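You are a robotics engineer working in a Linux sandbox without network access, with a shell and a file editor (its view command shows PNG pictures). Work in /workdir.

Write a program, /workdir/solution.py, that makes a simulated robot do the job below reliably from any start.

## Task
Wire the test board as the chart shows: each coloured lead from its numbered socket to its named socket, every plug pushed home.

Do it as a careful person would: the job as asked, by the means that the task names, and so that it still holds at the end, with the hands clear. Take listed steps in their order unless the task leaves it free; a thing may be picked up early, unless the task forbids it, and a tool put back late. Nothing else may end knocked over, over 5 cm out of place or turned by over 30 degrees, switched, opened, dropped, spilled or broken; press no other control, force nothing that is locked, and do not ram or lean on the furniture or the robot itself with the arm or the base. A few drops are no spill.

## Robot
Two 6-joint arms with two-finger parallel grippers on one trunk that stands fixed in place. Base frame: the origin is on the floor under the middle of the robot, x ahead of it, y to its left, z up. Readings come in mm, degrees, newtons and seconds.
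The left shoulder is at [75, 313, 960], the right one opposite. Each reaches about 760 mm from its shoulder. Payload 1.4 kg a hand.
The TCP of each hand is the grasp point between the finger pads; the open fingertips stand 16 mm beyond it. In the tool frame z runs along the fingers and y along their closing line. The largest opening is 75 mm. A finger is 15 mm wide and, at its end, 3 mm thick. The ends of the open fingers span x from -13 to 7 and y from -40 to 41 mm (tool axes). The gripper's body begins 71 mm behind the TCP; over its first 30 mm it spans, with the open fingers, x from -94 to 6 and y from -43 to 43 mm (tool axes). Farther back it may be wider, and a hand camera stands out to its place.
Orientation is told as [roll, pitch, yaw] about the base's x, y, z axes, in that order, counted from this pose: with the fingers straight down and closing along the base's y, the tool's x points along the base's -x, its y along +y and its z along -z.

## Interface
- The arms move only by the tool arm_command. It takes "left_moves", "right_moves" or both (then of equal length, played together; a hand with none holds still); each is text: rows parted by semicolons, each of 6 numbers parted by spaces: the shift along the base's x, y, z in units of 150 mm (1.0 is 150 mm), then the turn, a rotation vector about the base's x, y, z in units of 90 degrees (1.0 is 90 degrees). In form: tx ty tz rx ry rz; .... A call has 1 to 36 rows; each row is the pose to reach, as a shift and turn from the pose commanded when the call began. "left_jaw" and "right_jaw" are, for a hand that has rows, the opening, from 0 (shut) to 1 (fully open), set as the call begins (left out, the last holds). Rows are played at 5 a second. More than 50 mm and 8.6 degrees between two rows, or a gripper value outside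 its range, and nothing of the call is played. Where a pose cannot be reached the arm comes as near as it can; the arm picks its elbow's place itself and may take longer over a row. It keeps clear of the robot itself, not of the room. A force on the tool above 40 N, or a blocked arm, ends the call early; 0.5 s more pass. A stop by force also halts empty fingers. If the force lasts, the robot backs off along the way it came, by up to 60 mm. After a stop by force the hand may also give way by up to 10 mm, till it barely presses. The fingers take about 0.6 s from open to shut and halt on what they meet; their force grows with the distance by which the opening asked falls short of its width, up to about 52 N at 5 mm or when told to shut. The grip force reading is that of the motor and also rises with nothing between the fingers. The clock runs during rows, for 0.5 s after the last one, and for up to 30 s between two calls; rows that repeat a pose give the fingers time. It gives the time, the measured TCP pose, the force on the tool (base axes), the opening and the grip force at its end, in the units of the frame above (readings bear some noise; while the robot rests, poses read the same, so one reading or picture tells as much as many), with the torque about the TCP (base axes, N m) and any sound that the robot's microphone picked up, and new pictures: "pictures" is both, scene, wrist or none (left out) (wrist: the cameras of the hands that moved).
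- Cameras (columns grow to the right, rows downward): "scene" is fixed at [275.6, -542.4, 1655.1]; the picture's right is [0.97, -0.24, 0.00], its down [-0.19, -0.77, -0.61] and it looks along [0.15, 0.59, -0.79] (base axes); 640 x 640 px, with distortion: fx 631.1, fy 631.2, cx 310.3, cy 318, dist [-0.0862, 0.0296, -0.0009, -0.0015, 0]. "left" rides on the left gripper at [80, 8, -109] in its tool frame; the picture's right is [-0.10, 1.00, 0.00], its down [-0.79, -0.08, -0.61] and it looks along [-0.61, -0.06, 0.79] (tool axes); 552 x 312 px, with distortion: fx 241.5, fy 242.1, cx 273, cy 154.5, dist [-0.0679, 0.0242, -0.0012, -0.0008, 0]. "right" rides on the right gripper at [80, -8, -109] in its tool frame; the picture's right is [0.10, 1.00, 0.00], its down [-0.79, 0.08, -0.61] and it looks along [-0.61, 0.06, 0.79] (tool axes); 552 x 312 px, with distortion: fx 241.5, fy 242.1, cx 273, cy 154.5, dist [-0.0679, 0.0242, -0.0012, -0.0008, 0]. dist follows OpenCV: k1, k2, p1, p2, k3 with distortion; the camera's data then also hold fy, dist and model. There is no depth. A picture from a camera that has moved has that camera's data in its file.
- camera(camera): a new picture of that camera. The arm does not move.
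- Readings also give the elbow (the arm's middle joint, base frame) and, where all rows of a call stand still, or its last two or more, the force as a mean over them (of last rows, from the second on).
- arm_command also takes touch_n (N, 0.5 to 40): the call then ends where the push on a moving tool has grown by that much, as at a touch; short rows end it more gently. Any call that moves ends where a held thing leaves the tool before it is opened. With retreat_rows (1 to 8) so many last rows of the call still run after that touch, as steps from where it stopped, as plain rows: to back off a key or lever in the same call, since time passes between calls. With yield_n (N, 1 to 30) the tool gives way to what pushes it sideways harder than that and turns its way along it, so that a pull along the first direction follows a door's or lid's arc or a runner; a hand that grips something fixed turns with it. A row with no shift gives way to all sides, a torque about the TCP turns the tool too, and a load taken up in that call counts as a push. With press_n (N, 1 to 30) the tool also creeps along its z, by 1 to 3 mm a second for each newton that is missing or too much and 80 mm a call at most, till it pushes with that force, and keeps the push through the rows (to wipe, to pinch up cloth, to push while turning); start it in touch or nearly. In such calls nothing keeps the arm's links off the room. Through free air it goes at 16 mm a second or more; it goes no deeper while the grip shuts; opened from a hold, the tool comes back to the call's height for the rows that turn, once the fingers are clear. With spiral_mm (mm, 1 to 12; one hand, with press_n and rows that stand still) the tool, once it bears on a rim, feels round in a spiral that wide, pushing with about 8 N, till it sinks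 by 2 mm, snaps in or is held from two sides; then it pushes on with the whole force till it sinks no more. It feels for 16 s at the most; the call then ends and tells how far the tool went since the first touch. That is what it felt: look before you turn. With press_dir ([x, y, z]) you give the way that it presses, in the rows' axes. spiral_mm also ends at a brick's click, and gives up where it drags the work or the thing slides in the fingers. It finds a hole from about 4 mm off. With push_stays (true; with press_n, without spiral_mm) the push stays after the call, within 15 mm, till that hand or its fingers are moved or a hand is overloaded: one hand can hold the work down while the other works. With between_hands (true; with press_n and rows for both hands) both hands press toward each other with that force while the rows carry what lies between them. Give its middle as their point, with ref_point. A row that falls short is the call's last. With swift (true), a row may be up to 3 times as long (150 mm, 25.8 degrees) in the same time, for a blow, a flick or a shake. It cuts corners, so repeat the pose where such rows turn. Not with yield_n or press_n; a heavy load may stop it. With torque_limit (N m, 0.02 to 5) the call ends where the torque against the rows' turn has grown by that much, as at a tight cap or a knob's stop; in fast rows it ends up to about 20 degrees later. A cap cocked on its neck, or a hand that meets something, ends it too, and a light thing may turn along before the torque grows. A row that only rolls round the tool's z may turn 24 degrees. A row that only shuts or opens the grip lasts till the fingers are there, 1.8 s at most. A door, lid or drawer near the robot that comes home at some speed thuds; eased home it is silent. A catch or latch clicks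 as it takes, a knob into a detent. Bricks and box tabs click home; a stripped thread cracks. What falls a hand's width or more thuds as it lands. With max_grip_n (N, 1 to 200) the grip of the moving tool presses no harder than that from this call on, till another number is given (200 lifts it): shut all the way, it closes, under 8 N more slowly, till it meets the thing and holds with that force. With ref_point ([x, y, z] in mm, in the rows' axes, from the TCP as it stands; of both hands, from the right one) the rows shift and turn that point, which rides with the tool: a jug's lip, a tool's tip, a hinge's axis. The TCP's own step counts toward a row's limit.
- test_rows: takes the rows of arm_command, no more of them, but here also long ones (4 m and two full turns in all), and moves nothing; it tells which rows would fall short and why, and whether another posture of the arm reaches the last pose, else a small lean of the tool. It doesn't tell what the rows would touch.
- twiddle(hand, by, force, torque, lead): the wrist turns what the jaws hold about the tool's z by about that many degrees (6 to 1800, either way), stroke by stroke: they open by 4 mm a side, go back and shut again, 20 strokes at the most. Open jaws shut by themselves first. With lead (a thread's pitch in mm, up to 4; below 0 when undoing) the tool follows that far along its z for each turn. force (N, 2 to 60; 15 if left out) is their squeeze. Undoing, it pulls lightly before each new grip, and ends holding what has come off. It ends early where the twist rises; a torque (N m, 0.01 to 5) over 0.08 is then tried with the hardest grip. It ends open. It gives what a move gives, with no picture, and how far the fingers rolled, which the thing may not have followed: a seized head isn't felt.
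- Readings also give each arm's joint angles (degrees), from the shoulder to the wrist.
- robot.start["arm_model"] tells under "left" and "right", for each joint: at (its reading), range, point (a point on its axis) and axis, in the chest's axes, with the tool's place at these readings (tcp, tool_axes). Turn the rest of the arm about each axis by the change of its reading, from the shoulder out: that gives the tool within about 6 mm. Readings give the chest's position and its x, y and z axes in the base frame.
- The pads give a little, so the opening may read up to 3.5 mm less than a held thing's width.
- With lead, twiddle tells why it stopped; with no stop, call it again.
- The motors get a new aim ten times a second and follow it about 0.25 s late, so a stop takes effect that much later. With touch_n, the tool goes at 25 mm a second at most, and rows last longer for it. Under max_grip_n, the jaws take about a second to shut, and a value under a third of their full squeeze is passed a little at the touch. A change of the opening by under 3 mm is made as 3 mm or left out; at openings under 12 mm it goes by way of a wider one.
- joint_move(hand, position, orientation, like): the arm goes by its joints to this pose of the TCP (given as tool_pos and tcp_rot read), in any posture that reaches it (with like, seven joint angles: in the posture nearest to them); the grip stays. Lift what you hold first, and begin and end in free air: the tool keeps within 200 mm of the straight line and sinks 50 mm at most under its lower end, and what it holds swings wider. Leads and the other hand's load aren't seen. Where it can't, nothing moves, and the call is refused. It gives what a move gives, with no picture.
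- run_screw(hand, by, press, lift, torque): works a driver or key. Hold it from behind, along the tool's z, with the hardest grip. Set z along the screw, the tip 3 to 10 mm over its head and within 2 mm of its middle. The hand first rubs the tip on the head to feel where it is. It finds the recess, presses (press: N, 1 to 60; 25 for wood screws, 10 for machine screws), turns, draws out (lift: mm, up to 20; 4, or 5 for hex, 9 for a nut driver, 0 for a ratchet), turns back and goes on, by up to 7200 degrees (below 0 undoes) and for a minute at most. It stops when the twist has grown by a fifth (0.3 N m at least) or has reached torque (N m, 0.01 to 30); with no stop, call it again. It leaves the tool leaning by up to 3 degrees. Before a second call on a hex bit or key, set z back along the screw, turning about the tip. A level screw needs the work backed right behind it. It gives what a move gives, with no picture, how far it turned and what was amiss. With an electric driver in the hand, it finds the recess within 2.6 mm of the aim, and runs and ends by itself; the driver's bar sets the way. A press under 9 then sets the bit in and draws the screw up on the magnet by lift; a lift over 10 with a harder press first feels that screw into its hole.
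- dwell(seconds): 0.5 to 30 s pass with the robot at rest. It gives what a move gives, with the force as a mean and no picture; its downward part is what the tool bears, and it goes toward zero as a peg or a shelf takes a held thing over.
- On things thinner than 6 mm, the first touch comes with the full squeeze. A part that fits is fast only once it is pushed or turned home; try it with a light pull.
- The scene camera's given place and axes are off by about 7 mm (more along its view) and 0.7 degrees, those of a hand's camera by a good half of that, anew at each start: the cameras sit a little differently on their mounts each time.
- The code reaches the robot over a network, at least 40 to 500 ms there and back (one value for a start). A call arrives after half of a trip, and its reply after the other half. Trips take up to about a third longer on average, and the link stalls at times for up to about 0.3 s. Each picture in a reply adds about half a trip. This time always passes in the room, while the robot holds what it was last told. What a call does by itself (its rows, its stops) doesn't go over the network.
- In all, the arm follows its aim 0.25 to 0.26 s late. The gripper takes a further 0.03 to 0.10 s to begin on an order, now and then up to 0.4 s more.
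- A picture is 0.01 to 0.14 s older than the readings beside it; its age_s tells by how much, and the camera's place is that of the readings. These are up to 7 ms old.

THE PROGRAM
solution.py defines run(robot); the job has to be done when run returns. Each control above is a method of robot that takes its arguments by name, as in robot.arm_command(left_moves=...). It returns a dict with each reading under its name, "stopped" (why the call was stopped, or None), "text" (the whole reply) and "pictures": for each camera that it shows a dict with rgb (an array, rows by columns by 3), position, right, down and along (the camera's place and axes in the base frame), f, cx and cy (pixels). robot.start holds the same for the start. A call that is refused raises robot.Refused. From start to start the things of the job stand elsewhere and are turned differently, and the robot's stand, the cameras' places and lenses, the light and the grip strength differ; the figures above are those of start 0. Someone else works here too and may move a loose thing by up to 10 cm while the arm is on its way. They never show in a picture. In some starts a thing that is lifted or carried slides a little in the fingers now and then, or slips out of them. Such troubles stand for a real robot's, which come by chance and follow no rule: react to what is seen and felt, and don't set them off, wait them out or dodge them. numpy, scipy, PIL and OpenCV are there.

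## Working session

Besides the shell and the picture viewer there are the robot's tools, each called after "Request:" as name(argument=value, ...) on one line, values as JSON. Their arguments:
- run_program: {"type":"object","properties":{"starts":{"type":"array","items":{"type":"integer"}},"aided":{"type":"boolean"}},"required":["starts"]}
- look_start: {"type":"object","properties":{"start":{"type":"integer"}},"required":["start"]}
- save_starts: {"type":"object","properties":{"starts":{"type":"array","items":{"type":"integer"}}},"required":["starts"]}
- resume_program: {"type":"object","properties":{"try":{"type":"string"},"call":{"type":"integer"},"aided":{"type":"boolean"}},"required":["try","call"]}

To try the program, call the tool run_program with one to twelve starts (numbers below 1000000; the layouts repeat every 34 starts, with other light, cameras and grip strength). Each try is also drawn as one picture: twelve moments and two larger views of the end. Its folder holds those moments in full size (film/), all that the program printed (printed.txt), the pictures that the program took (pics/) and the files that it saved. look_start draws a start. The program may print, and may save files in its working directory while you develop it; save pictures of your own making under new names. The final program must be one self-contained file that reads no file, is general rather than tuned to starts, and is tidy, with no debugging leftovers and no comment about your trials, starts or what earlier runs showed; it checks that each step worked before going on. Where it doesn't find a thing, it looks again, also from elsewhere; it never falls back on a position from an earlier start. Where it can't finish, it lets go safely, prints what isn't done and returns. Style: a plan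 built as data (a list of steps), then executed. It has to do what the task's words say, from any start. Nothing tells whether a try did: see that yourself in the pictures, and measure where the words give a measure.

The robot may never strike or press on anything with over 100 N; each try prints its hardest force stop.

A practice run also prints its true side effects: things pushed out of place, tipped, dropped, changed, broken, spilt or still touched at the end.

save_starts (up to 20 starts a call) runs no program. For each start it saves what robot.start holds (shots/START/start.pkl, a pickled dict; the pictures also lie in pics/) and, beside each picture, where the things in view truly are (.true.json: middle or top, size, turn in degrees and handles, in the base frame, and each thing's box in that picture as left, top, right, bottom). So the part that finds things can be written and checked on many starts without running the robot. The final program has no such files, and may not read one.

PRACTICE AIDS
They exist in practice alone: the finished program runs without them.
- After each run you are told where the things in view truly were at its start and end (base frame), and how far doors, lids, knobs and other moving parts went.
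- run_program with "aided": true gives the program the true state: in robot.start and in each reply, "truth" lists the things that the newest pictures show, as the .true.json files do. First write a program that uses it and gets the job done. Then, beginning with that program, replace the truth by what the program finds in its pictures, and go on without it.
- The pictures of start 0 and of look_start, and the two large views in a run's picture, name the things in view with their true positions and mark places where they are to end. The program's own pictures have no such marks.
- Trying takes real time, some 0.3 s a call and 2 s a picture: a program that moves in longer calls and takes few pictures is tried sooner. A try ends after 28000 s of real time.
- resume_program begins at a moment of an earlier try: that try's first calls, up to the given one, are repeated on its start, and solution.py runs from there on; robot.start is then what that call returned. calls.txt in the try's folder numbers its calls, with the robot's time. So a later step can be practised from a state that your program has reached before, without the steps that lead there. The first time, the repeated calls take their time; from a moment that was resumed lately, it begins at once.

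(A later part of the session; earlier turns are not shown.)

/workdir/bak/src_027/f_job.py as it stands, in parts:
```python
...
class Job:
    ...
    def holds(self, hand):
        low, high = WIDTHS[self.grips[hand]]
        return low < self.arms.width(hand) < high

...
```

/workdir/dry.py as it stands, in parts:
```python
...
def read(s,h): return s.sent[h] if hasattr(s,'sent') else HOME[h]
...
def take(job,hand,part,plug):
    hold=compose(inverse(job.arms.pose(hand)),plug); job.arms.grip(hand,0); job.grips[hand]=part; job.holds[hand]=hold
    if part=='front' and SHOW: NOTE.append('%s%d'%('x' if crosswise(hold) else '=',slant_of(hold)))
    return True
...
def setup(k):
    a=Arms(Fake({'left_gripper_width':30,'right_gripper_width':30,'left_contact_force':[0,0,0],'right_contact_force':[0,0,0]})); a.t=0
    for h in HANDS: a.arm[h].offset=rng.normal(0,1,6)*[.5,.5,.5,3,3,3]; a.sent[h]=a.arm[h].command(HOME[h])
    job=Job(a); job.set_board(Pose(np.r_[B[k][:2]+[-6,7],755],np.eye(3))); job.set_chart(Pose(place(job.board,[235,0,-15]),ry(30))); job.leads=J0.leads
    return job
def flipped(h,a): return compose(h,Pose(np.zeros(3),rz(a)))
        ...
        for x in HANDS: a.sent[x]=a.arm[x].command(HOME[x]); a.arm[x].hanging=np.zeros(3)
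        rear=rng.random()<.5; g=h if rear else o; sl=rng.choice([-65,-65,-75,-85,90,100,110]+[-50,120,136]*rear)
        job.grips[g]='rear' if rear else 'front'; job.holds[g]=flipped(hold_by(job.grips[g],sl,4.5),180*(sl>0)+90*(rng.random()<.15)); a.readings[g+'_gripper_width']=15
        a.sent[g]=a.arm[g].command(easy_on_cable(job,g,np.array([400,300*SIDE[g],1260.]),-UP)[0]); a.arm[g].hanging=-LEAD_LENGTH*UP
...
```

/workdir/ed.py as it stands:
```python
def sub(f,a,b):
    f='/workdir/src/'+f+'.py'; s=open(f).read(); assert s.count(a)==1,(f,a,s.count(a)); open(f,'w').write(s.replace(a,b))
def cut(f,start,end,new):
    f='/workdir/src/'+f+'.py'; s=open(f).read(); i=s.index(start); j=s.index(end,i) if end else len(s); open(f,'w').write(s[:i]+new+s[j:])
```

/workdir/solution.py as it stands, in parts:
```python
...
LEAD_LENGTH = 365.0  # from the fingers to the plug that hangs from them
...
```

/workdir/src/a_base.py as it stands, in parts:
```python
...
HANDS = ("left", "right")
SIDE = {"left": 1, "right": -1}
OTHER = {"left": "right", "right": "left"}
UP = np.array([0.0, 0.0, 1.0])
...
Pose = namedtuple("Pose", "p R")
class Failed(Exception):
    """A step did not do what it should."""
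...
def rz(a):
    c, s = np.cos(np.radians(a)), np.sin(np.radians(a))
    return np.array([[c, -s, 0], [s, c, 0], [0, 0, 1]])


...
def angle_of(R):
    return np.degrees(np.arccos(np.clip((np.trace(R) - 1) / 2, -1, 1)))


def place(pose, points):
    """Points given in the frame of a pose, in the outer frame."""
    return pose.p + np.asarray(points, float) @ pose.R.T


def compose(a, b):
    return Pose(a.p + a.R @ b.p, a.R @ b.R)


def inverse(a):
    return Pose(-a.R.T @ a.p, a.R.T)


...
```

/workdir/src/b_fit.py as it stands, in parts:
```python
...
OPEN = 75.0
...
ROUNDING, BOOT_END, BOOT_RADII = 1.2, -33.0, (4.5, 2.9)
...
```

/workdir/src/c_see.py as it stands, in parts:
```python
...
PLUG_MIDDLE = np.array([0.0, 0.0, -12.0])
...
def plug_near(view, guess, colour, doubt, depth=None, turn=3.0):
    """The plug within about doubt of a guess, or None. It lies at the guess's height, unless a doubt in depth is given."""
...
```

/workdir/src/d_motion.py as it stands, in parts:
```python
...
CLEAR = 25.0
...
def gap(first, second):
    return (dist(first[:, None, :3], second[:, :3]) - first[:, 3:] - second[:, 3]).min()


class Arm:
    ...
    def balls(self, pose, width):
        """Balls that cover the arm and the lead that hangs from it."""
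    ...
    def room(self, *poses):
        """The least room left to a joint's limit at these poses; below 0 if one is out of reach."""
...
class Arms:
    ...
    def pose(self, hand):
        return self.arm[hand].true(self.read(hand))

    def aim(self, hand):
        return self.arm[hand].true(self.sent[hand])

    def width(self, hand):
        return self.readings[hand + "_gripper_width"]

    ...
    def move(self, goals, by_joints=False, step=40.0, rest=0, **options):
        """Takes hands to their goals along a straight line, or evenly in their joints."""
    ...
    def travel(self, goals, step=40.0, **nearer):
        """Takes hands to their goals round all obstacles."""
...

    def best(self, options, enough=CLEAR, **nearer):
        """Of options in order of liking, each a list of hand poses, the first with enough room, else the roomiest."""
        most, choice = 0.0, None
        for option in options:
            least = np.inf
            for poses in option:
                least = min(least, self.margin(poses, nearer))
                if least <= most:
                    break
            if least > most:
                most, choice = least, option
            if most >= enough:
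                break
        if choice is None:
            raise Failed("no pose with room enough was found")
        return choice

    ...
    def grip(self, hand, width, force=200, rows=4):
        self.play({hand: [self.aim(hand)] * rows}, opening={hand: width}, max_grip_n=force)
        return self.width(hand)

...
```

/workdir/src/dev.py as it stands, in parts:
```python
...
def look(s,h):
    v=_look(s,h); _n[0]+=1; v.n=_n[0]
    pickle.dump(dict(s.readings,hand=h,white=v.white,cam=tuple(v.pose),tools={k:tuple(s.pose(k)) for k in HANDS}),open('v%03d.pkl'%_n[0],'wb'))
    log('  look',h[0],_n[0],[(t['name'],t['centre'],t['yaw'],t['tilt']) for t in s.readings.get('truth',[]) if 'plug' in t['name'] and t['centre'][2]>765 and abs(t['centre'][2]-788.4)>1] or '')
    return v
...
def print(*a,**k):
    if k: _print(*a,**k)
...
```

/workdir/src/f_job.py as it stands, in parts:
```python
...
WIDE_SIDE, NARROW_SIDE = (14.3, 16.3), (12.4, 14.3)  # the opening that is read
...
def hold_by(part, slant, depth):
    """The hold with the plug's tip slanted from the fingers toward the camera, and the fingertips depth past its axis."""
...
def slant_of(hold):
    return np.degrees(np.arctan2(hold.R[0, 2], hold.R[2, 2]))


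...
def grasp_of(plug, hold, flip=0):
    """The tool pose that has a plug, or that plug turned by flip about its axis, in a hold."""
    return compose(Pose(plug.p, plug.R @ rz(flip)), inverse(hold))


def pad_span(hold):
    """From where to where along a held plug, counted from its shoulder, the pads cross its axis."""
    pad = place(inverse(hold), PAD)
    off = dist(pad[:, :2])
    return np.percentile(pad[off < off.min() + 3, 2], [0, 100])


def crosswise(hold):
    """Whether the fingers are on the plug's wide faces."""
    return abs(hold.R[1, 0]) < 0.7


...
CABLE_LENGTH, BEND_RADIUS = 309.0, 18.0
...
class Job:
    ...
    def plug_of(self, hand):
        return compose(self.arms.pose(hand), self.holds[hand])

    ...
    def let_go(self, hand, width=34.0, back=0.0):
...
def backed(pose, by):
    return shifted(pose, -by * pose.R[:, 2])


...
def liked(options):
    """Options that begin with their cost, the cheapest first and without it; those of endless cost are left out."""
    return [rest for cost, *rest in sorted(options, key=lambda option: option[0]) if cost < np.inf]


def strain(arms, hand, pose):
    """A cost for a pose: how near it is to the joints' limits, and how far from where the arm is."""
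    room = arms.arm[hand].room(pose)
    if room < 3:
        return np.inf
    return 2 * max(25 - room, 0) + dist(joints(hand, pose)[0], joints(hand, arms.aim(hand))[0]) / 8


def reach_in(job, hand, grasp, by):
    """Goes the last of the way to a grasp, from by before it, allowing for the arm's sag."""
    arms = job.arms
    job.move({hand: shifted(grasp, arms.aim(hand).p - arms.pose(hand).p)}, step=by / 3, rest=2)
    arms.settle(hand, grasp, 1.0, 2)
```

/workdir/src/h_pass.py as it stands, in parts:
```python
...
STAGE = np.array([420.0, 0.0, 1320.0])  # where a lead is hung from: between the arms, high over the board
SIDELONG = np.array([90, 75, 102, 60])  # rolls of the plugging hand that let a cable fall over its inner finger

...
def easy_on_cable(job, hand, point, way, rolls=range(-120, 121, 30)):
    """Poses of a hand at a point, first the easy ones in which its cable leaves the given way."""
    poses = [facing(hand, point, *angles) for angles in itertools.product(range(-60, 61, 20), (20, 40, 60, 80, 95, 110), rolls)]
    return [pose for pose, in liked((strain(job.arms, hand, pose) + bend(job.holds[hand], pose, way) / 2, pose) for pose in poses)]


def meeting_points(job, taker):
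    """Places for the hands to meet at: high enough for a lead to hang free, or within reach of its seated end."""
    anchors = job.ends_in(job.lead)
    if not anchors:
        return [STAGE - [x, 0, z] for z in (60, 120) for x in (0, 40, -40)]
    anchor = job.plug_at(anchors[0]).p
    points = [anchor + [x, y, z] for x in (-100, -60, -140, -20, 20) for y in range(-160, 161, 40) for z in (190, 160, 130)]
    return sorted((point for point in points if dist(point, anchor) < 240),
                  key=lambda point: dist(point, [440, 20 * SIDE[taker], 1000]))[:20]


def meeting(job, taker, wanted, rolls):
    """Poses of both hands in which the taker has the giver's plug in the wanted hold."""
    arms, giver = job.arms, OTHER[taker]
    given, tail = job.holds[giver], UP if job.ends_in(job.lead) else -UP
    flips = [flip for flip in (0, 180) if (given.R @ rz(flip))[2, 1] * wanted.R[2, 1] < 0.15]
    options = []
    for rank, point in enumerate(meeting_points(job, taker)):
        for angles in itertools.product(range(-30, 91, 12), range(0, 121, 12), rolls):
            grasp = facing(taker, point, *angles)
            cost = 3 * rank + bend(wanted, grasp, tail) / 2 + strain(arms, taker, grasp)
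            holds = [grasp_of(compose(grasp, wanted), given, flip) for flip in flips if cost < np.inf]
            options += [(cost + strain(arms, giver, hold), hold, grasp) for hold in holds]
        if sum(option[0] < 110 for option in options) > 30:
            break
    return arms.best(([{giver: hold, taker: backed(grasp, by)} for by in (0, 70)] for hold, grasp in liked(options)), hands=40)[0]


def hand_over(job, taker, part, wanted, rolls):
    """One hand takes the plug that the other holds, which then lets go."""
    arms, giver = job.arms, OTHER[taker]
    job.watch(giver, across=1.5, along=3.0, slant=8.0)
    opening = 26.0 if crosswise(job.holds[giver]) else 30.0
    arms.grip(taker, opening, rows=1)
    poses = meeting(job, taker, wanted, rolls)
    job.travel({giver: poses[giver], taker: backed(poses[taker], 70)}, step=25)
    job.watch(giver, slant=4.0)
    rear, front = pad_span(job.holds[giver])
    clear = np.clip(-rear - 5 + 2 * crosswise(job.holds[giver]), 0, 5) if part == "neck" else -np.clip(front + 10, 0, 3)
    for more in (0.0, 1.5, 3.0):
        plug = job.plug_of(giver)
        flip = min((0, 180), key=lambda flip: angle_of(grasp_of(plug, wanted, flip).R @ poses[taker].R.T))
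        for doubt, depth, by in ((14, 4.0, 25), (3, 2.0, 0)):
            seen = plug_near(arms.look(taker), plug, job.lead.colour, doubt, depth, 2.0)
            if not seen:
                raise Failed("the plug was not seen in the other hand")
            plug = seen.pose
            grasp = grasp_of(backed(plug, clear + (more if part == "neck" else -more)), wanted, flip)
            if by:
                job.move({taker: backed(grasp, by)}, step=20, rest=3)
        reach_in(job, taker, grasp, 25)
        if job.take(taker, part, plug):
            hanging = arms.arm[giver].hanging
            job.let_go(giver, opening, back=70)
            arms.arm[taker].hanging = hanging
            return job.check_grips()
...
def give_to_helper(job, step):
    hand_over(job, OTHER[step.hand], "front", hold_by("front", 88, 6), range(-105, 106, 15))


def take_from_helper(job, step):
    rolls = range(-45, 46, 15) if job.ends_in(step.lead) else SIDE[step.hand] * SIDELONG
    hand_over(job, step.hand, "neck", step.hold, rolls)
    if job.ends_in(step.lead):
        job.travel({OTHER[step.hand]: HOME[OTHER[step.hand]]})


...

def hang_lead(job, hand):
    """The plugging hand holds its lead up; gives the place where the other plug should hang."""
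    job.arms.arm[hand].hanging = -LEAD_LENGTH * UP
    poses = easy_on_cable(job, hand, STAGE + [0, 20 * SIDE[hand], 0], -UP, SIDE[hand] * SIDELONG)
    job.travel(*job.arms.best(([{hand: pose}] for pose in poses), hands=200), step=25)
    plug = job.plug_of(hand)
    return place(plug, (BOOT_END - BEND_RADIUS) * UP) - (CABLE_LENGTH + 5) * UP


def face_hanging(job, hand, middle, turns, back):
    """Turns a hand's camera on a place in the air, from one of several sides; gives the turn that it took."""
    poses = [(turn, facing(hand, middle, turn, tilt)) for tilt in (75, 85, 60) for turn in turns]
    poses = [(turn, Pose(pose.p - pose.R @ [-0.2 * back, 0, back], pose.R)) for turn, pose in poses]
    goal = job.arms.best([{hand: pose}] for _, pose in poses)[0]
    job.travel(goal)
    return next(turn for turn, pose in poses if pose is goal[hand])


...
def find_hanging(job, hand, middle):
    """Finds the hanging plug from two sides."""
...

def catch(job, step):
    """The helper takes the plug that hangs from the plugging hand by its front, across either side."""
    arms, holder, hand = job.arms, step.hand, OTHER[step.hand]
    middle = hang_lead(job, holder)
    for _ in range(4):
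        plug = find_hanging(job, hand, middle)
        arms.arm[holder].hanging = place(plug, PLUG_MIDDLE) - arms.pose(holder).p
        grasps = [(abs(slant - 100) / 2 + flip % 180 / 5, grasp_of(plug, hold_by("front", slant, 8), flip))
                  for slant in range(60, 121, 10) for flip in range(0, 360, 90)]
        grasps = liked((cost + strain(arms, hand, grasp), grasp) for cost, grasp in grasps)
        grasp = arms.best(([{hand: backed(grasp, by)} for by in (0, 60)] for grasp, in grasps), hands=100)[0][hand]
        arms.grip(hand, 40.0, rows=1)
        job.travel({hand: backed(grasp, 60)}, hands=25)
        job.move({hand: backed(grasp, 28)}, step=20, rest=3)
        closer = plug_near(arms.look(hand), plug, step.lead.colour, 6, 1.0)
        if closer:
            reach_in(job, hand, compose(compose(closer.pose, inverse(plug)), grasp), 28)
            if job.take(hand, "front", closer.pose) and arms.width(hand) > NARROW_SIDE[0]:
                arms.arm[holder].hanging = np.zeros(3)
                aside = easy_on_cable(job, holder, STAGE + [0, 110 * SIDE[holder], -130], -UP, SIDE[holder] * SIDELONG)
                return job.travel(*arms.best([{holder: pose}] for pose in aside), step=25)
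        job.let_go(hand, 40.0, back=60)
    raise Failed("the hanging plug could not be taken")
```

```bash
cd /workdir && python3 - <<'EOF'
from ed import *
sub('d_motion','''    def best(self, options, enough=CLEAR, **nearer):
        """Of options in order of liking, each a list of hand poses, the first with enough room, else the roomiest."""
        most, choice = 0.0, None
''','''    def best(self, options, enough=CLEAR, at_least=0.0, **nearer):
        """Of options in order of liking, each a list of hand poses, the first with enough room, else the roomiest."""
        most, choice = at_least, None
''')
sub('h_pass','''    return arms.best(([{giver: hold, taker: backed(grasp, by)} for by in (0, 70)] for hold, grasp in liked(options)), hands=40)[0]''',
'''    return arms.best(([{giver: hold, taker: backed(grasp, by)} for by in (0, 70)] for hold, grasp in liked(options)),
                     at_least=14, hands=30)[0]''')
sub('h_pass','else SIDE[step.hand] * SIDELONG\n','else SIDE[step.hand] * np.arange(0, 106, 15)\n')
sub('h_pass','for z in (60, 120) for x in (0, 40, -40)]','for z in (60, 100, 140) for x in (0, 40, -40)]')
EOF
cat > t3.py <<'EOF'
__name__='x'
exec(open('dry.py').read())
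job=setup(0); a=job.arms; job.lead=job.leads[0]
for h in HANDS: a.arm[h].offset*=0
a.readings['left_gripper_width']=28
for teth,want in ((0,35),(1,35),(1,20)):
  job.seated={job.lead.named} if teth else set()
  for cross in (0,90):
    for sl in (-65,-85,70,90,110)[2*teth:]:
        job.holds={'right':flipped(hold_by('front',sl,4.5 if sl<0 else 8),180*(sl>0)+cross)}; a.readings['right_gripper_width']=15; a.arm['right'].hanging=-LEAD_LENGTH*UP*(1-teth)
        try:
            w=hold_by('neck',want,8); r=meeting(job,'left',w,range(-45,46,15) if teth else np.arange(0,106,15)); pl=compose(r['left'],w)
            print(teth,want,cross,'%d: gap %.0f rooms (%.0f %.0f)'%(sl,gap(*[a.arm[h].balls(r[h],a.width(h)) for h in HANDS]),a.arm['left'].room(r['left']),a.arm['right'].room(r['right'])),'at',pl.p.round(),'tail',-pl.R[:,2],'Az',r['left'].R[:,2],'Ax',r['left'].R[:,0],'Bz',r['right'].R[:,2])
        except Failed: print(teth,want,cross,'%d: -'%sl)
EOF
python3 t3.py
```

```text
0 35 0 -65: gap 8 rooms (25 57) at [ 442.  -10. 1273.] tail [-0.9  0.1 -0.4] Az [ 0.6 -0.6  0.5] Ax [ 0.7  0.7 -0. ] Bz [ 0.6  0.8 -0.1]
0 35 0 -85: gap 9 rooms (25 27) at [ 442.  -10. 1273.] tail [-0.9  0.1 -0.4] Az [ 0.6 -0.6  0.5] Ax [ 0.7  0.7 -0. ] Bz [ 0.3  0.9 -0.2]
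0 35 0 70: gap 5 rooms (35 25) at [ 432.  -24. 1266.] tail [-0.7  0.7 -0.1] Az [ 0.1 -0.9  0.3] Ax [ 1.   0.1 -0.2] Bz [ 0.9  0.3 -0.3]
0 35 0 90: gap 8 rooms (48 25) at [ 437.  -21. 1260.] tail [-0.8  0.6  0.1] Az [ 0.3 -0.9  0.1] Ax [ 0.9  0.3 -0.3] Bz [ 0.6  0.8 -0.3]
0 35 0 110: gap 9 rooms (32 28) at [ 432.  -24. 1260.] tail [-0.7  0.7  0.1] Az [ 0.1 -1.   0.1] Ax [ 1.   0.1 -0.3] Bz [ 0.4  0.9 -0.2]
0 35 90 -65: gap 4 rooms (30 24) at [ 445.  -10. 1265.] tail [-0.9  0.4  0.1] Az [ 0.8 -0.3  0.5] Ax [ 0.5 -0.2 -0.9] Bz [ 0.7  0.7 -0. ]
0 35 90 -85: gap 8 rooms (34 23) at [ 442.  -15. 1265.] tail [-0.8  0.6  0.1] Az [ 0.7 -0.5  0.5] Ax [ 0.4 -0.3 -0.9] Bz [ 0.6  0.8 -0. ]
0 35 90 70: -
0 35 90 90: gap 1 rooms (34 33) at [ 439.  -19. 1265.] tail [-0.7  0.7  0.1] Az [ 0.6 -0.6  0.5] Ax [ 0.3 -0.4 -0.9] Bz [0.7 0.7 0. ]
0 35 90 110: gap 8 rooms (34 34) at [ 439.  -19. 1265.] tail [-0.7  0.7  0.1] Az [ 0.6 -0.6  0.5] Ax [ 0.3 -0.4 -0.9] Bz [0.4 0.9 0. ]
1 35 0 70: gap 5 rooms (26 26) at [474.  34. 941.] tail [-0.  0.  1.] Az [ 0.  -0.6 -0.8] Ax [-0.1  0.8 -0.6] Bz [-0.1  0.9 -0.4]
1 35 0 90: gap 8 rooms (42 32) at [476.  29. 944.] tail [-0.2  0.2  1. ] Az [ 0.1 -0.7 -0.7] Ax [ 0.2  0.7 -0.7] Bz [ 0.1  1.  -0.2]
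1 35 0 110: gap 9 rooms (29 28) at [470.  24. 947.] tail [0.1 0.4 0.9] Az [-0.1 -0.9 -0.5] Ax [ 0.1  0.5 -0.9] Bz [ 0.1  1.  -0.1]
1 35 90 70: -
1 35 90 90: gap 1 rooms (42 35) at [475.  34. 941.] tail [0.1 0.1 1. ] Az [ 0.3 -0.5 -0.8] Ax [-0.6  0.6 -0.6] Bz [ 0.8  0.6 -0.2]
1 35 90 110: gap 8 rooms (33 28) at [470.  31. 943.] tail [0.3 0.3 0.9] Az [ 0.2 -0.6 -0.8] Ax [-0.8  0.4 -0.4] Bz [ 0.6  0.8 -0.1]
1 20 0 70: gap -15 rooms (25 24) at [479.  30. 944.] tail [-0.1  0.   1. ] Az [ 0.2 -0.4 -0.9] Ax [-0.2  0.9 -0.4] Bz [-0.2  0.9 -0.4]
1 20 0 90: gap 8 rooms (28 35) at [473.  24. 947.] tail [-0.1  0.3  1. ] Az [ 0.  -0.6 -0.8] Ax [ 0.2  0.8 -0.6] Bz [ 0.2  1.  -0.3]
1 20 0 110: gap 7 rooms (42 28) at [474.  20. 952.] tail [-0.1  0.5  0.9] Az [ 0.1 -0.7 -0.7] Ax [ 0.2  0.7 -0.7] Bz [ 0.1  1.  -0.1]
1 20 90 70: -
1 20 90 90: gap -4 rooms (25 32) at [482.  32. 944.] tail [0.  0.1 1. ] Az [ 0.3 -0.3 -0.9] Ax [-0.8  0.5 -0.4] Bz [ 0.6  0.8 -0.1]
1 20 90 110: gap 2 rooms (33 30) at [480.  26. 947.] tail [0.1 0.4 0.9] Az [ 0.2 -0.6 -0.8] Ax [-0.8  0.4 -0.4] Bz [ 0.5  0.8 -0.1]
```

```bash
cd /workdir && python3 - <<'EOF'
from ed import *
sub('h_pass','''    opening = 26.0 if crosswise(job.holds[giver]) else 30.0
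    arms.grip(taker, opening, rows=1)
''','''    across, (rear, front) = crosswise(job.holds[giver]), pad_span(job.holds[giver])
    opening, away = 26.0 if across else 30.0, 1 if part == "neck" else -1
    wanted = backed(wanted, -np.clip(-rear - 5 + 2 * across, 0, 5) if part == "neck" else np.clip(front + 10, 0, 3))
    arms.grip(taker, opening, rows=1)
''')
cut('h_pass','    rear, front = pad_span(job.holds[giver])\n','    for more in','')
sub('h_pass','backed(plug, clear + (more if part == "neck" else -more))','backed(plug, away * more)')
cut('h_pass','def catch(','        arms.grip(hand, 40.0, rows=1)','''def hanging_grasp(job, hand, plug):
    """The tool pose that takes a hanging plug by its front. Across its narrow side, the fingers must not point down it."""
    grasps = [(abs(slant - 100) / 2 + flip % 180 / 5, grasp_of(plug, hold_by("front", slant, 8), flip))
              for flip in range(0, 360, 90) for slant in range(LEAST_CROSS_SLANT if flip % 180 else 62, 121, 7)]
    grasps = liked((cost + strain(job.arms, hand, grasp), grasp) for cost, grasp in grasps)
    return job.arms.best(([{hand: backed(grasp, by)} for by in (0, 60)] for grasp, in grasps), hands=100)[0][hand]


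def catch(job, step):
    """The helper takes the plug that hangs from the plugging hand."""
    arms, holder, hand = job.arms, step.hand, OTHER[step.hand]
    middle, narrow = hang_lead(job, holder), np.zeros(3)
    for _ in range(4):
        plug = find_hanging(job, hand, middle)
        if abs(plug.R[:, 0] @ narrow) > 0.7:
            plug = Pose(plug.p, plug.R @ rz(90))
        arms.arm[holder].hanging = place(plug, PLUG_MIDDLE) - arms.pose(holder).p
        grasp = hanging_grasp(job, hand, plug)
''')
sub('h_pass','''            if job.take(hand, "front", closer.pose) and arms.width(hand) > NARROW_SIDE[0]:
                arms.arm[holder].hanging = np.zeros(3)
                aside = easy_on_cable(job, holder, STAGE + [0, 110 * SIDE[holder], -130], -UP, SIDE[holder] * SIDELONG)
                return job.travel(*arms.best([{holder: pose}] for pose in aside), step=25)
''','''            if job.take(hand, "front", closer.pose) and arms.width(hand) > NARROW_SIDE[0]:
                if not crosswise(job.holds[hand]) or slant_of(job.holds[hand]) > LEAST_CROSS_SLANT - 6:
                    arms.arm[holder].hanging = np.zeros(3)
                    aside = easy_on_cable(job, holder, STAGE + [0, 110 * SIDE[holder], -130], -UP, SIDE[holder] * SIDELONG)
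                    return job.travel(*arms.best([{holder: pose}] for pose in aside), step=25)
                narrow = grasp.R[:, 1]
''')
sub('h_pass','SIDELONG = np','LEAST_CROSS_SLANT = 90\nSIDELONG = np')
EOF
sed -i "s/rng.random()<.15/rng.random()<.1/; s/sl=rng.choice(\[-65/sl=rng.choice([-60,-65/" dry.py
(SEED=2 SHOW=1 python3 dry.py 0 4 6 > v/d1.txt 2>&1 &  SEED=3 SHOW=1 python3 dry.py 2 30 11 > v/d2.txt 2>&1; wait); cat v/d1.txt v/d2.txt
```

```text
0 [484.  52.] grL35/35=88=89 yeR35/35=90 reL35/35=97 brR35/35=97 
  orL35/35 FAIL no pose with room enough was found sl -85 [] ['catch', 'hanging_grasp', 'best']
 whR40/35=88x90 blL35/35=97 puL35/35=87x96 22s
4 [340. 176.] grL35/20=87=75 yeL35/20=87=83 reL35/20=87x90 brL35/20=83 orL35/20=88x90 whL35/20=97 blL35/20=96 puL35/20=89 19s
6 [470.  32.] grL35/35x90 
  yeR35/35 FAIL no pose with room enough was found sl 120 ['=88'] ['catch', 'hanging_grasp', 'best']
 reL35/35=89 brR35/35=88x96 
  orL35/35 FAIL no pose with room enough was found sl -85 [] ['give_to_helper', 'hand_over', 'meeting', 'best']
 whR35/35=87x97 blL35/35x90 puR35/35=88=96 24s
2 [398.  56.] grL35/35=87=83 yeR35/35=88=89 reL35/35=88=90 brR35/35=97 orL35/35=88x90 whL35/35=88=97 blL35/35x89 puL35/35=76 31s
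30 [378.  90.] grL35/35=88x89 yeR35/35=82 reL35/35x90 brR35/35=90 
  orL35/35 FAIL no pose with room enough was found sl -75 ['=88'] ['catch', 'hanging_grasp', 'best']
 whL35/35=88=90 blL35/35=87=83 puL35/35=88x90 22s
11 [366.  62.] grL35/25x89 yeR35/25x97 reL35/25=87=83 brR35/25=88=90 orL35/25=83 whL35/25=82 
  blL35/25 FAIL no pose with room enough was found sl 110 [] ['catch', 'hanging_grasp', 'best']
 
  puL35/25 FAIL no pose with room enough was found sl -75 [] ['give_to_helper', 'hand_over', 'meeting', 'best']
 16s
```

```bash
cd /workdir && python3 - <<'EOF'
from ed import *
sub('h_pass','''    hand_over(job, OTHER[step.hand], "front", hold_by("front", 88, 6), range(-105, 106, 15))
''','''    wanted = hold_by("front", 95, 6)
    hand_over(job, OTHER[step.hand], "front", Pose(wanted.p, wanted.R @ rz(90 * crosswise(job.holds[step.hand]))), range(-105, 106, 15))
''')
sub('h_pass','across, (rear, front) = crosswise(job.holds[giver]), pad_span','across, (rear, front) = crosswise(job.holds[giver]) != crosswise(wanted), pad_span')
sub('h_pass','(given.R @ rz(flip))[2, 1] * wanted.R[2, 1] < 0.15]','(given.R @ rz(flip))[2, :2] @ wanted.R[2, :2] < 0.15]')
cut('h_pass','def hang_lead(','def face_hanging(','''def hang_lead(job, hand, swing):
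    """The plugging hand holds its lead up, swung round by about this much; gives where the other plug should hang."""
    arms = job.arms
    arms.arm[hand].hanging = -LEAD_LENGTH * UP
    poses = easy_on_cable(job, hand, STAGE + [0, 20 * SIDE[hand], 0], -UP, SIDE[hand] * SIDELONG)
    if swing:
        poses.sort(key=lambda pose: angle_of(pose.R @ (rz(swing) @ arms.aim(hand).R).T))
    job.travel(*arms.best(([{hand: pose}] for pose in poses), hands=200), step=25)
    return place(job.plug_of(hand), (BOOT_END - BEND_RADIUS) * UP) - (CABLE_LENGTH + 5) * UP


''')
cut('h_pass','def catch(','    raise Failed("the hanging plug could not be taken")','''def catch(job, step):
    """The helper takes the plug that hangs from the plugging hand, which turns the lead if that doesn't work."""
    arms, holder, hand = job.arms, step.hand, OTHER[step.hand]
    for swing in SIDE[holder] * np.array([0, 50, 45, -130, 45]):
        plug = find_hanging(job, hand, hang_lead(job, holder, swing))
        arms.arm[holder].hanging = place(plug, PLUG_MIDDLE) - arms.pose(holder).p
        try:
            grasp = hanging_grasp(job, hand, plug)
        except Failed:
            job.move({hand: backed(arms.aim(hand), 50)})
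            continue
        arms.grip(hand, 40.0, rows=1)
        job.travel({hand: backed(grasp, 60)}, hands=25)
        job.move({hand: backed(grasp, 28)}, step=20, rest=3)
        closer = plug_near(arms.look(hand), plug, step.lead.colour, 6, 1.0)
        if closer:
            reach_in(job, hand, compose(compose(closer.pose, inverse(plug)), grasp), 28)
            if job.take(hand, "front", closer.pose) and arms.width(hand) > NARROW_SIDE[0] and (
                    not crosswise(job.holds[hand]) or slant_of(job.holds[hand]) > LEAST_CROSS_SLANT - 6):
                arms.arm[holder].hanging = np.zeros(3)
                aside = easy_on_cable(job, holder, STAGE + [0, 110 * SIDE[holder], -130], -UP, SIDE[holder] * SIDELONG)
                return job.travel(*arms.best([{holder: pose}] for pose in aside), step=25)
        job.let_go(hand, 40.0, back=100)
''')
sub('h_pass','''            job.move({hand: backed(arms.aim(hand), 50)})
''','''            job.let_go(hand, OPEN, back=50)
''')
EOF
(SEED=2 SHOW=1 python3 dry.py 0 4 6 > v/d1.txt 2>&1 &  SEED=3 SHOW=1 python3 dry.py 2 30 11 > v/d2.txt 2>&1; wait); cat v/d1.txt v/d2.txt; V=1 N=1 SEED=4 python3 dry.py 0 | cut -c1-130
```

```text
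0 [484.  52.] grL35/35=95=90 yeR35/35=90 reL35/35=97 brR35/35=97 orL35/35=75 whR40/35=95x97 blL35/35=95=76 puL35/35x90 22s
4 [340. 176.] grL35/20=83 yeL35/20=90 
  reL35/20 FAIL no pose with room enough was found sl -85 ['=69'] ['take_from_helper', 'hand_over', 'meeting', 'best']
 brL35/20=95=89 orL35/20=95=97 whL35/20=97 blL35/20=89 puL35/20=83 16s
6 [470.  32.] grL35/35=95=83 yeR35/35=68 reL35/35=97 brR35/35=95=61 orL35/35=95=89 whR35/35=83 blL35/35=95x89 puR35/35=90 21s
2 [398.  56.] grL35/35=95=83 yeR35/35=95=90 reL35/35=95=90 brR35/35=97 orL35/35=95x90 whL35/35=95=97 blL35/35x89 puL35/35=76 33s
30 [378.  90.] grL35/35=95x90 yeR35/35=82 reL35/35x90 brR35/35=90 orL35/35=95=83 whL35/35=97 blL35/35x96 puL35/35x90 19s
11 [366.  62.] grL35/25=83 yeR35/25=97 reL35/25=95=90 brR35/25=97 orL35/25=89 whL35/25=94x97 blL35/25=94=83 puL35/25=94=97 23s
give_to_helper
    <genexpr> l [ 395.8   30.3 1260.6] [-77.3 -19.7   7.2] q [17. 11. 64. 39. 31. 49.]
    <genexpr> r [ 410.5  -65.9 1238.4] [-108.6   14.2  167.1] q [ 17.  -3. 128. -73.  31. -72.]
    move r [ 416.6  -23.5 1252.3] [-108.6   14.2  167.1] q [ 24.  -1. 122. -62.  36. -79.]
    move r [ 420.   -0. 1260.] [-108.6   14.2  167.1] q [ 27.   1. 117. -57.  39. -82.]
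    <lambda> r [ 420.   -0. 1260.] [-108.6   14.2  167.1] q [ 27.   1. 117. -57.  39. -82.]
    let_go l [ 382.1   97.4 1275.1] [-77.3 -19.7   7.2] q [ 7. 10. 59. 56. 22. 38.]
take_from_helper
    <genexpr> r [ 443.7  -29.5 1256. ] [-93.9  -4.6 162.3] q [ 23.  -6. 106. -15.  42. -81.]
    <genexpr> l [ 382.9   58.9 1267.3] [  84.    -0.  -147.8] q [ 32. -21. 105.  13.  65. -93.]
    move l [ 406.8   21.  1262.6] [  84.    -0.  -147.8] q [ 36. -13. 101.   9.  69. -92.]
    move l [ 420.   -0. 1260.] [  84.    -0.  -147.8] q [ 38.  -9.  98.   7.  70. -92.]
    <lambda> l [ 420.   -0. 1260.] [  84.    -0.  -147.8] q [ 38.  -9.  98.   7.  70. -92.]
    let_go r [ 422.2  -96.  1251.3] [-93.9  -4.6 162.3] q [ 12. -15. 115. -17.  31. -79.]
catch
    <genexpr> l [ 420.   20. 1320.] [ 110.4   11.3 -143.7] q [ 36.  -9. 112. -34.  69. -94.]
    <genexpr> r [ 296.9   -3.4 1018.1] [ -0.  -75.   13.7] q [ 71. -10. 133.  -7. 144.  22.]
    <genexpr> r [ 382.4  -41.4 1026.2] [ -0.  -75.   50.1] q [ 32. -13. 137. -18.  73.  -5.]
    <genexpr> r [ 405.   -68.2 1003.9] [ 81.  -88.7  -1.4] q [ 12.  10. 137. -56.  23.   1.]
    move r [ 410.8  -36.7 1003.8] [ 81.  -88.7  -1.4] q [ 17.  12. 134. -55.  28.   1.]
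    move r [ 415.9   -9.2 1003.7] [ 81.  -88.7  -1.4] q [ 21.  15. 130. -55.  32.   1.]
    <lambda> r [ 415.9   -9.2 1003.7] [ 81.  -88.7  -1.4] q [ 21.  15. 130. -55.  32.   1.]
    <genexpr> l [ 420.  110. 1190.] [ 110.     0.  -137.8] q [ 25. -16. 145. -61.  69. -82.]
plug_in
    <genexpr> l [ 424.8  138.5 1209.3] [ 110.2   -7.7 -138.7] q [ 19. -20. 142. -54.  65. -72.]
    <genexpr> r [ 436.3  -33.5 1024.3] [  6.4 -86.4  71.3] q [ 17.  11. 124. -38.  30.  -6.]
    <genexpr> l [566.3 173.8 923.1] [  0.4 -49.5 -17. ] q [13. 25. 99.  7. 88. -2.]
    <genexpr> r [533.8   0.8 980.4] [-79.5 -26.9 114.8] q [ 39.  26. 117. -43.  99. -61.]
    <genexpr> l [565.3 206.  858.1] [  0. -35.  -0.] q [12. 37. 88. 21. 97. 10.]
    <genexpr> r [535.3  46.  993.1] [-80.    0.  106.1] q [ 48.  36. 101. -35. 122. -84.]
    move l [565.3 206.  828.1] [  0. -35.  -0.] q [12. 40. 91. 15. 97. 10.]
    move l [565.3 206.  810.1] [  0. -35.  -0.] q [12. 41. 92. 12. 97. 10.]
    move l [548.2 208.6 795.5] [  0.7 -30.9  -0.5] q [12. 42. 93. 15. 96. 10.]
    move l [560.4 206.7 799.4] [  0.2 -33.8  -0.2] q [12. 42. 93. 12. 97. 10.]
    let_go l [515.9 206.6 865.9] [  0.2 -33.8  -0.2] q [ 13.  27. 101.  19.  97.  11.]
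take_from_helper
    <genexpr> r [479.   57.2 913. ] [-38.  -68.6 127. ] q [ 28.  36. 100. -15.  35. -39.]
    <genexpr> l [463.9 145.9 972. ] [  24.1  -56.8 -109.6] q [  5.  18.  98.  42.  33. -79.]
    move l [469.8 107.4 949.5] [  24.1  -56.8 -109.6] q [ 11.  20. 101.  29.  35. -70.]
    move l [473.  86. 937.] [  24.1  -56.8 -109.6] q [ 14.  22. 102.  23.  37. -65.]
    <lambda> l [473.  86. 937.] [  24.1  -56.8 -109.6] q [ 14.  22. 102.  23.  37. -65.]
    let_go r [475.5  -9.7 933.1] [-38.  -68.6 127. ] q [ 20.  28. 105.  -6.  28. -48.]
    <genexpr> r [ 280. -430. 1000.] [-0.  0.  0.] q [-26.   5.  95.  80.  90. -26.]
plug_in
    <genexpr> l [470.3 164.  858.1] [ -0. -35.  -0.] q [ 21.  21. 112.  14. 102.  18.]
    move l [470.3 164.  828.1] [ -0. -35.   0.] q [ 21.  25. 115.   7. 102.  18.]
    move l [470.3 164.  810.1] [ -0. -35.   0.] q [ 21.  27. 116.   3. 102.  18.]
    move l [454.3 168.4 797.6] [  1.1 -31.2  -0.9] q [ 21.  28. 117.   6. 101.  18.]
    move l [465.8 165.2 800. ] [  0.3 -33.9  -0.3] q [ 21.  29. 117.   3. 102.  18.]
    let_go l [421.1 165.  866.4] [  0.3 -33.9  -0.3] q [ 24.  12. 121.  15. 103.  20.]
    <genexpr> l [ 280.  430. 1000.] [-0.  0.  0.] q [-26.   5.  95.  80.  90. -26.]
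    <genexpr> r [ 280. -430. 1000.] [0. 0. 0.] q [-26.   5.  95.  80.  90. -26.]
0 [484.  52.] grL35/35 4s
```

```bash
cd /workdir && python3 - <<'EOF'
from ed import *
sub('h_pass','range(LEAST_CROSS_SLANT if flip % 180 else 62, 121, 7)','range(LEAST_CROSS_SLANT if flip % 180 else 76, 121, 7)')
EOF
cat build.sh; ./build.sh exp.py && python3 -c "import ast;ast.parse(open('solution.py').read())" && cp -r src bak/src_031
```

```text
#!/bin/bash
# build.sh [experiment.py]: dev build; build.sh final: final build
cd /workdir
if [ "$1" = final ]; then cat src/[a-z]_*.py > solution.py; else cat src/[a-z]_*.py src/dev.py $1 > solution.py; fi
python3 -c "import solution"
```

Request:
run_program(starts=[0,4,13,30], aided=true)

```text
start 0: the program ran to its end; ended at 558 s after 263 calls; force stops 0; side effects: none; picture: runs/031_start0/film.png
truly, at the start (base frame, mm): red lead middle [463.0, -318.0, 744.0]; red plug middle [450.0, -218.0, 749.0], turned -4.0 degrees; red plug middle [492.0, -220.0, 747.0], turned -6.0 degrees; green lead middle [576.0, 424.0, 745.0]; green plug middle [532.0, 328.0, 747.0], turned 164.0 degrees; green plug middle [572.0, 329.0, 747.0], turned 162.0 degrees; blue lead middle [646.0, -258.0, 743.0]; blue plug middle [618.0, -162.0, 747.0], turned 4.0 degrees; blue plug middle [660.0, -159.0, 747.0], turned 5.0 degrees; orange lead middle [344.0, 314.0, 743.0]; orange plug middle [349.0, 213.0, 747.0], turned -165.0 degrees; orange plug middle [389.0, 224.0, 747.0], turned -165.0 degrees; purple lead middle [598.0, 425.0, 744.0]; purple plug middle [642.0, 331.0, 747.0], turned -147.0 degrees; purple plug middle [671.0, 360.0, 747.0], turned -147.0 degrees; brown lead middle [572.0, -289.0, 743.0]
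truly, at the end (base frame, mm): red lead middle [463.0, -318.0, 744.0]; red plug middle [450.0, -218.0, 749.0], turned -4.0 degrees; red plug middle [492.0, -220.0, 747.0], turned -6.0 degrees; green lead middle [461.0, 387.0, 750.0]; green plug middle [391.0, 318.0, 748.0], turned 176.0 degrees; green plug middle [419.0, 311.0, 752.0], turned 151.0 degrees; blue lead middle [646.0, -258.0, 743.0]; blue plug middle [618.0, -162.0, 747.0], turned 4.0 degrees; blue plug middle [660.0, -159.0, 747.0], turned 5.0 degrees; orange lead middle [341.0, 313.0, 743.0]; orange plug middle [349.0, 213.0, 747.0], turned -165.0 degrees; orange plug middle [389.0, 223.0, 747.0], turned -160.0 degrees; purple lead middle [616.0, 389.0, 744.0]; purple plug middle [526.0, 348.0, 748.0], turned 124.0 degrees; purple plug middle [524.0, 370.0, 747.0], turned 95.0 degrees; brown lead middle [572.0, -289.0, 743.0]

start 4: the program ran to its end; ended at 731 s after 411 calls; force stops 0; side effects: none; picture: runs/031_start4/film.png
truly, at the start (base frame, mm): red lead middle [316.0, -214.0, 743.0]; red plug middle [287.0, -117.0, 747.0], turned 4.0 degrees; red plug middle [329.0, -114.0, 747.0], turned 4.0 degrees; green lead middle [388.0, 521.0, 743.0]; green plug middle [373.0, 421.0, 747.0], turned -178.0 degrees; green plug middle [415.0, 425.0, 747.0], turned -176.0 degrees; blue lead middle [486.0, -224.0, 743.0]; blue plug middle [459.0, -127.0, 747.0], turned 4.0 degrees; blue plug middle [501.0, -124.0, 747.0], turned 4.0 degrees; orange lead middle [218.0, 534.0, 743.0]; orange plug middle [204.0, 434.0, 747.0], turned -176.0 degrees; orange plug middle [246.0, 437.0, 747.0], turned -176.0 degrees; purple lead middle [467.0, 499.0, 743.0]; purple plug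 middle [504.0, 404.0, 747.0], turned -146.0 degrees; purple plug middle [538.0, 428.0, 747.0], turned -147.0 degrees; brown lead middle [385.0, -177.0, 743.0]
truly, at the end (base frame, mm): red lead middle [316.0, -214.0, 743.0]; red plug middle [287.0, -117.0, 747.0], turned 4.0 degrees; red plug middle [329.0, -114.0, 747.0], turned 4.0 degrees; green lead middle [363.0, 239.0, 775.0]; green plug middle [516.0, 243.0, 752.0], turned -81.0 degrees; green plug middle [263.0, 334.0, 753.0], turned 12.0 degrees; blue lead middle [486.0, -224.0, 743.0]; blue plug middle [459.0, -127.0, 747.0], turned 4.0 degrees; blue plug middle [501.0, -124.0, 747.0], turned 4.0 degrees; orange lead middle [218.0, 534.0, 743.0]; orange plug middle [204.0, 434.0, 747.0], turned -176.0 degrees; orange plug middle [246.0, 437.0, 747.0], turned -176.0 degrees; purple lead middle [467.0, 499.0, 743.0]; purple plug middle [504.0, 404.0, 747.0], turned -146.0 degrees; purple plug middle [538.0, 428.0, 747.0], turned -147.0 degrees; brown lead middle [385.0, -177.0, 743.0]

start 13: the program ran to its end; ended at 423 s after 237 calls; force stops 0; side effects: none; picture: runs/031_start13/film.png
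truly, at the start (base frame, mm): red lead middle [438.0, -314.0, 743.0]; red plug middle [398.0, -221.0, 747.0], turned 11.0 degrees; red plug middle [439.0, -213.0, 747.0], turned 11.0 degrees; green lead middle [489.0, 401.0, 743.0]; green plug middle [468.0, 302.0, 747.0], turned -180.0 degrees; green plug middle [510.0, 302.0, 747.0], turned -180.0 degrees; blue lead middle [524.0, -342.0, 743.0]; blue plug middle [504.0, -244.0, 747.0], turned 0.0 degrees; blue plug middle [546.0, -244.0, 747.0], turned 0.0 degrees; orange lead middle [306.0, 326.0, 743.0]; orange plug middle [287.0, 227.0, 747.0], turned -179.0 degrees; orange plug middle [329.0, 228.0, 747.0], turned -179.0 degrees; purple lead middle [702.0, 392.0, 743.0]; purple plug middle [632.0, 320.0, 747.0], turned 148.0 degrees; purple plug middle [667.0, 297.0, 747.0], turned 148.0 degrees; brown lead middle [601.0, -258.0, 743.0]
truly, at the end (base frame, mm): red lead middle [438.0, -314.0, 743.0]; red plug middle [398.0, -221.0, 747.0], turned 11.0 degrees; red plug middle [439.0, -213.0, 747.0], turned 11.0 degrees; green lead middle [419.0, 426.0, 749.0]; green plug middle [333.0, 304.0, 754.0], turned 128.0 degrees; green plug middle [553.0, 482.0, 749.0], turned -38.0 degrees; blue lead middle [524.0, -342.0, 743.0]; blue plug middle [504.0, -244.0, 747.0], turned 0.0 degrees; blue plug middle [546.0, -244.0, 747.0], turned 0.0 degrees; orange lead middle [306.0, 326.0, 743.0]; orange plug middle [287.0, 227.0, 747.0], turned -179.0 degrees; orange plug middle [329.0, 228.0, 747.0], turned -179.0 degrees; purple lead middle [702.0, 392.0, 743.0]; purple plug middle [632.0, 320.0, 747.0], turned 148.0 degrees; purple plug middle [667.0, 297.0, 747.0], turned 148.0 degrees; brown lead middle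 [601.0, -258.0, 743.0]

start 30: the program ran to its end; ended at 1059 s after 619 calls; force stops 0; side effects: none; picture: runs/031_start30/film.png
truly, at the start (base frame, mm): red lead middle [312.0, -86.0, 744.0]; red plug middle [248.0, -17.0, 747.0], turned -17.0 degrees; red plug middle [288.0, -30.0, 747.0], turned -17.0 degrees; green lead middle [450.0, 444.0, 743.0]; green plug middle [424.0, 346.0, 747.0], turned 178.0 degrees; green plug middle [466.0, 345.0, 747.0], turned 178.0 degrees; blue lead middle [536.0, -216.0, 745.0]; blue plug middle [520.0, -114.0, 747.0], turned 1.0 degrees; blue plug middle [554.0, -123.0, 747.0], turned 5.0 degrees; orange lead middle [267.0, 479.0, 743.0]; orange plug middle [232.0, 383.0, 747.0], turned 169.0 degrees; orange plug middle [273.0, 379.0, 747.0], turned 173.0 degrees; purple lead middle [508.0, 492.0, 743.0]; purple plug middle [503.0, 391.0, 747.0], turned -171.0 degrees; purple plug middle [544.0, 397.0, 747.0], turned -171.0 degrees; brown lead middle [495.0, -211.0, 743.0]
truly, at the end (base frame, mm): red lead middle [312.0, -86.0, 744.0]; red plug middle [248.0, -17.0, 747.0], turned -17.0 degrees; red plug middle [288.0, -30.0, 747.0], turned -17.0 degrees; green lead middle [442.0, 220.0, 784.0]; green plug middle [474.0, 257.0, 788.0], turned 90.0 degrees; green plug middle [380.0, 215.0, 788.0], turned 90.0 degrees; blue lead middle [539.0, -217.0, 745.0]; blue plug middle [521.0, -115.0, 747.0], turned 3.0 degrees; blue plug middle [554.0, -123.0, 747.0], turned 5.0 degrees; orange lead middle [267.0, 479.0, 743.0]; orange plug middle [232.0, 383.0, 747.0], turned 169.0 degrees; orange plug middle [273.0, 379.0, 747.0], turned 173.0 degrees; purple lead middle [508.0, 492.0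, 743.0]; brown lead middle [496.0, -211.0, 743.0]; brown plug middle [424.0, -142.0, 747.0], turned 34.0 degrees; brown plug middle [459.0, -118.0, 747.0], turned 36.0 degrees
```

```bash
cd /workdir; for s in 0 4 13 30; do ./S 031_start$s; done; grep -h STEPFAIL runs/031*/log.txt | cut -c1-170
```

```text
green(l): pick@44 give@63 take@77 catc@91 plug@107!plug_in<its plug did n> leav@216 take@219 catc@231!best<no pose with r> catc@242!best<no pose with r> pick@261

green(l): pick@44 give@60 take@72 catc@84 plug@100!plug_in<its plug did n> leav@216 take@219 catc@231 plug@248 take@279 plug@291!plug_in<its plug did n> pull@399!grip_seated<its plug is no> pick@409

green(l): pick@44 give@62 take@75 catc@87 plug@103!plug_in<its plug did n> leav@192 take@195 catc@207!find_hanging<the hanging pl> catc@217!find_hanging<the hanging pl> pick@235

green(l): pick@44 give@62 take@76 catc@89 plug@104!plug_in<its plug did n> leav@210 take@213 catc@224 plug@244!plug_in<its plug did n> pick@348 take@392 catc@405 plug@421 take@446 plug@459
yellow(r): pick@517 give@534 take@546 catc@559 plug@575 take@596!check_grips<the plug has s> pull@617
STEPFAIL plug_in green its plug did not go home ['plug_in']
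STEPFAIL catch green no pose with room enough was found ['catch', 'find_hanging', 'face_hanging', 'best']
STEPFAIL catch green no pose with room enough was found ['catch', 'find_hanging', 'face_hanging', 'best']
STEPFAIL plug_in green its plug did not go home ['plug_in']
STEPFAIL catch green the hanging plug was not found ['catch', 'find_hanging']
STEPFAIL catch green the hanging plug was not found ['catch', 'find_hanging']
STEPFAIL plug_in green its plug did not go home ['plug_in']
STEPFAIL plug_in green its plug did not go home ['plug_in']
STEPFAIL take_from_helper yellow the plug has slipped in the right hand ['take_from_helper', 'hand_over', 'check_grips']
STEPFAIL plug_in green its plug did not go home ['plug_in']
STEPFAIL plug_in green its plug did not go home ['plug_in']
STEPFAIL pull_out green its plug is no longer in its socket ['pull_out', 'grip_seated']
```

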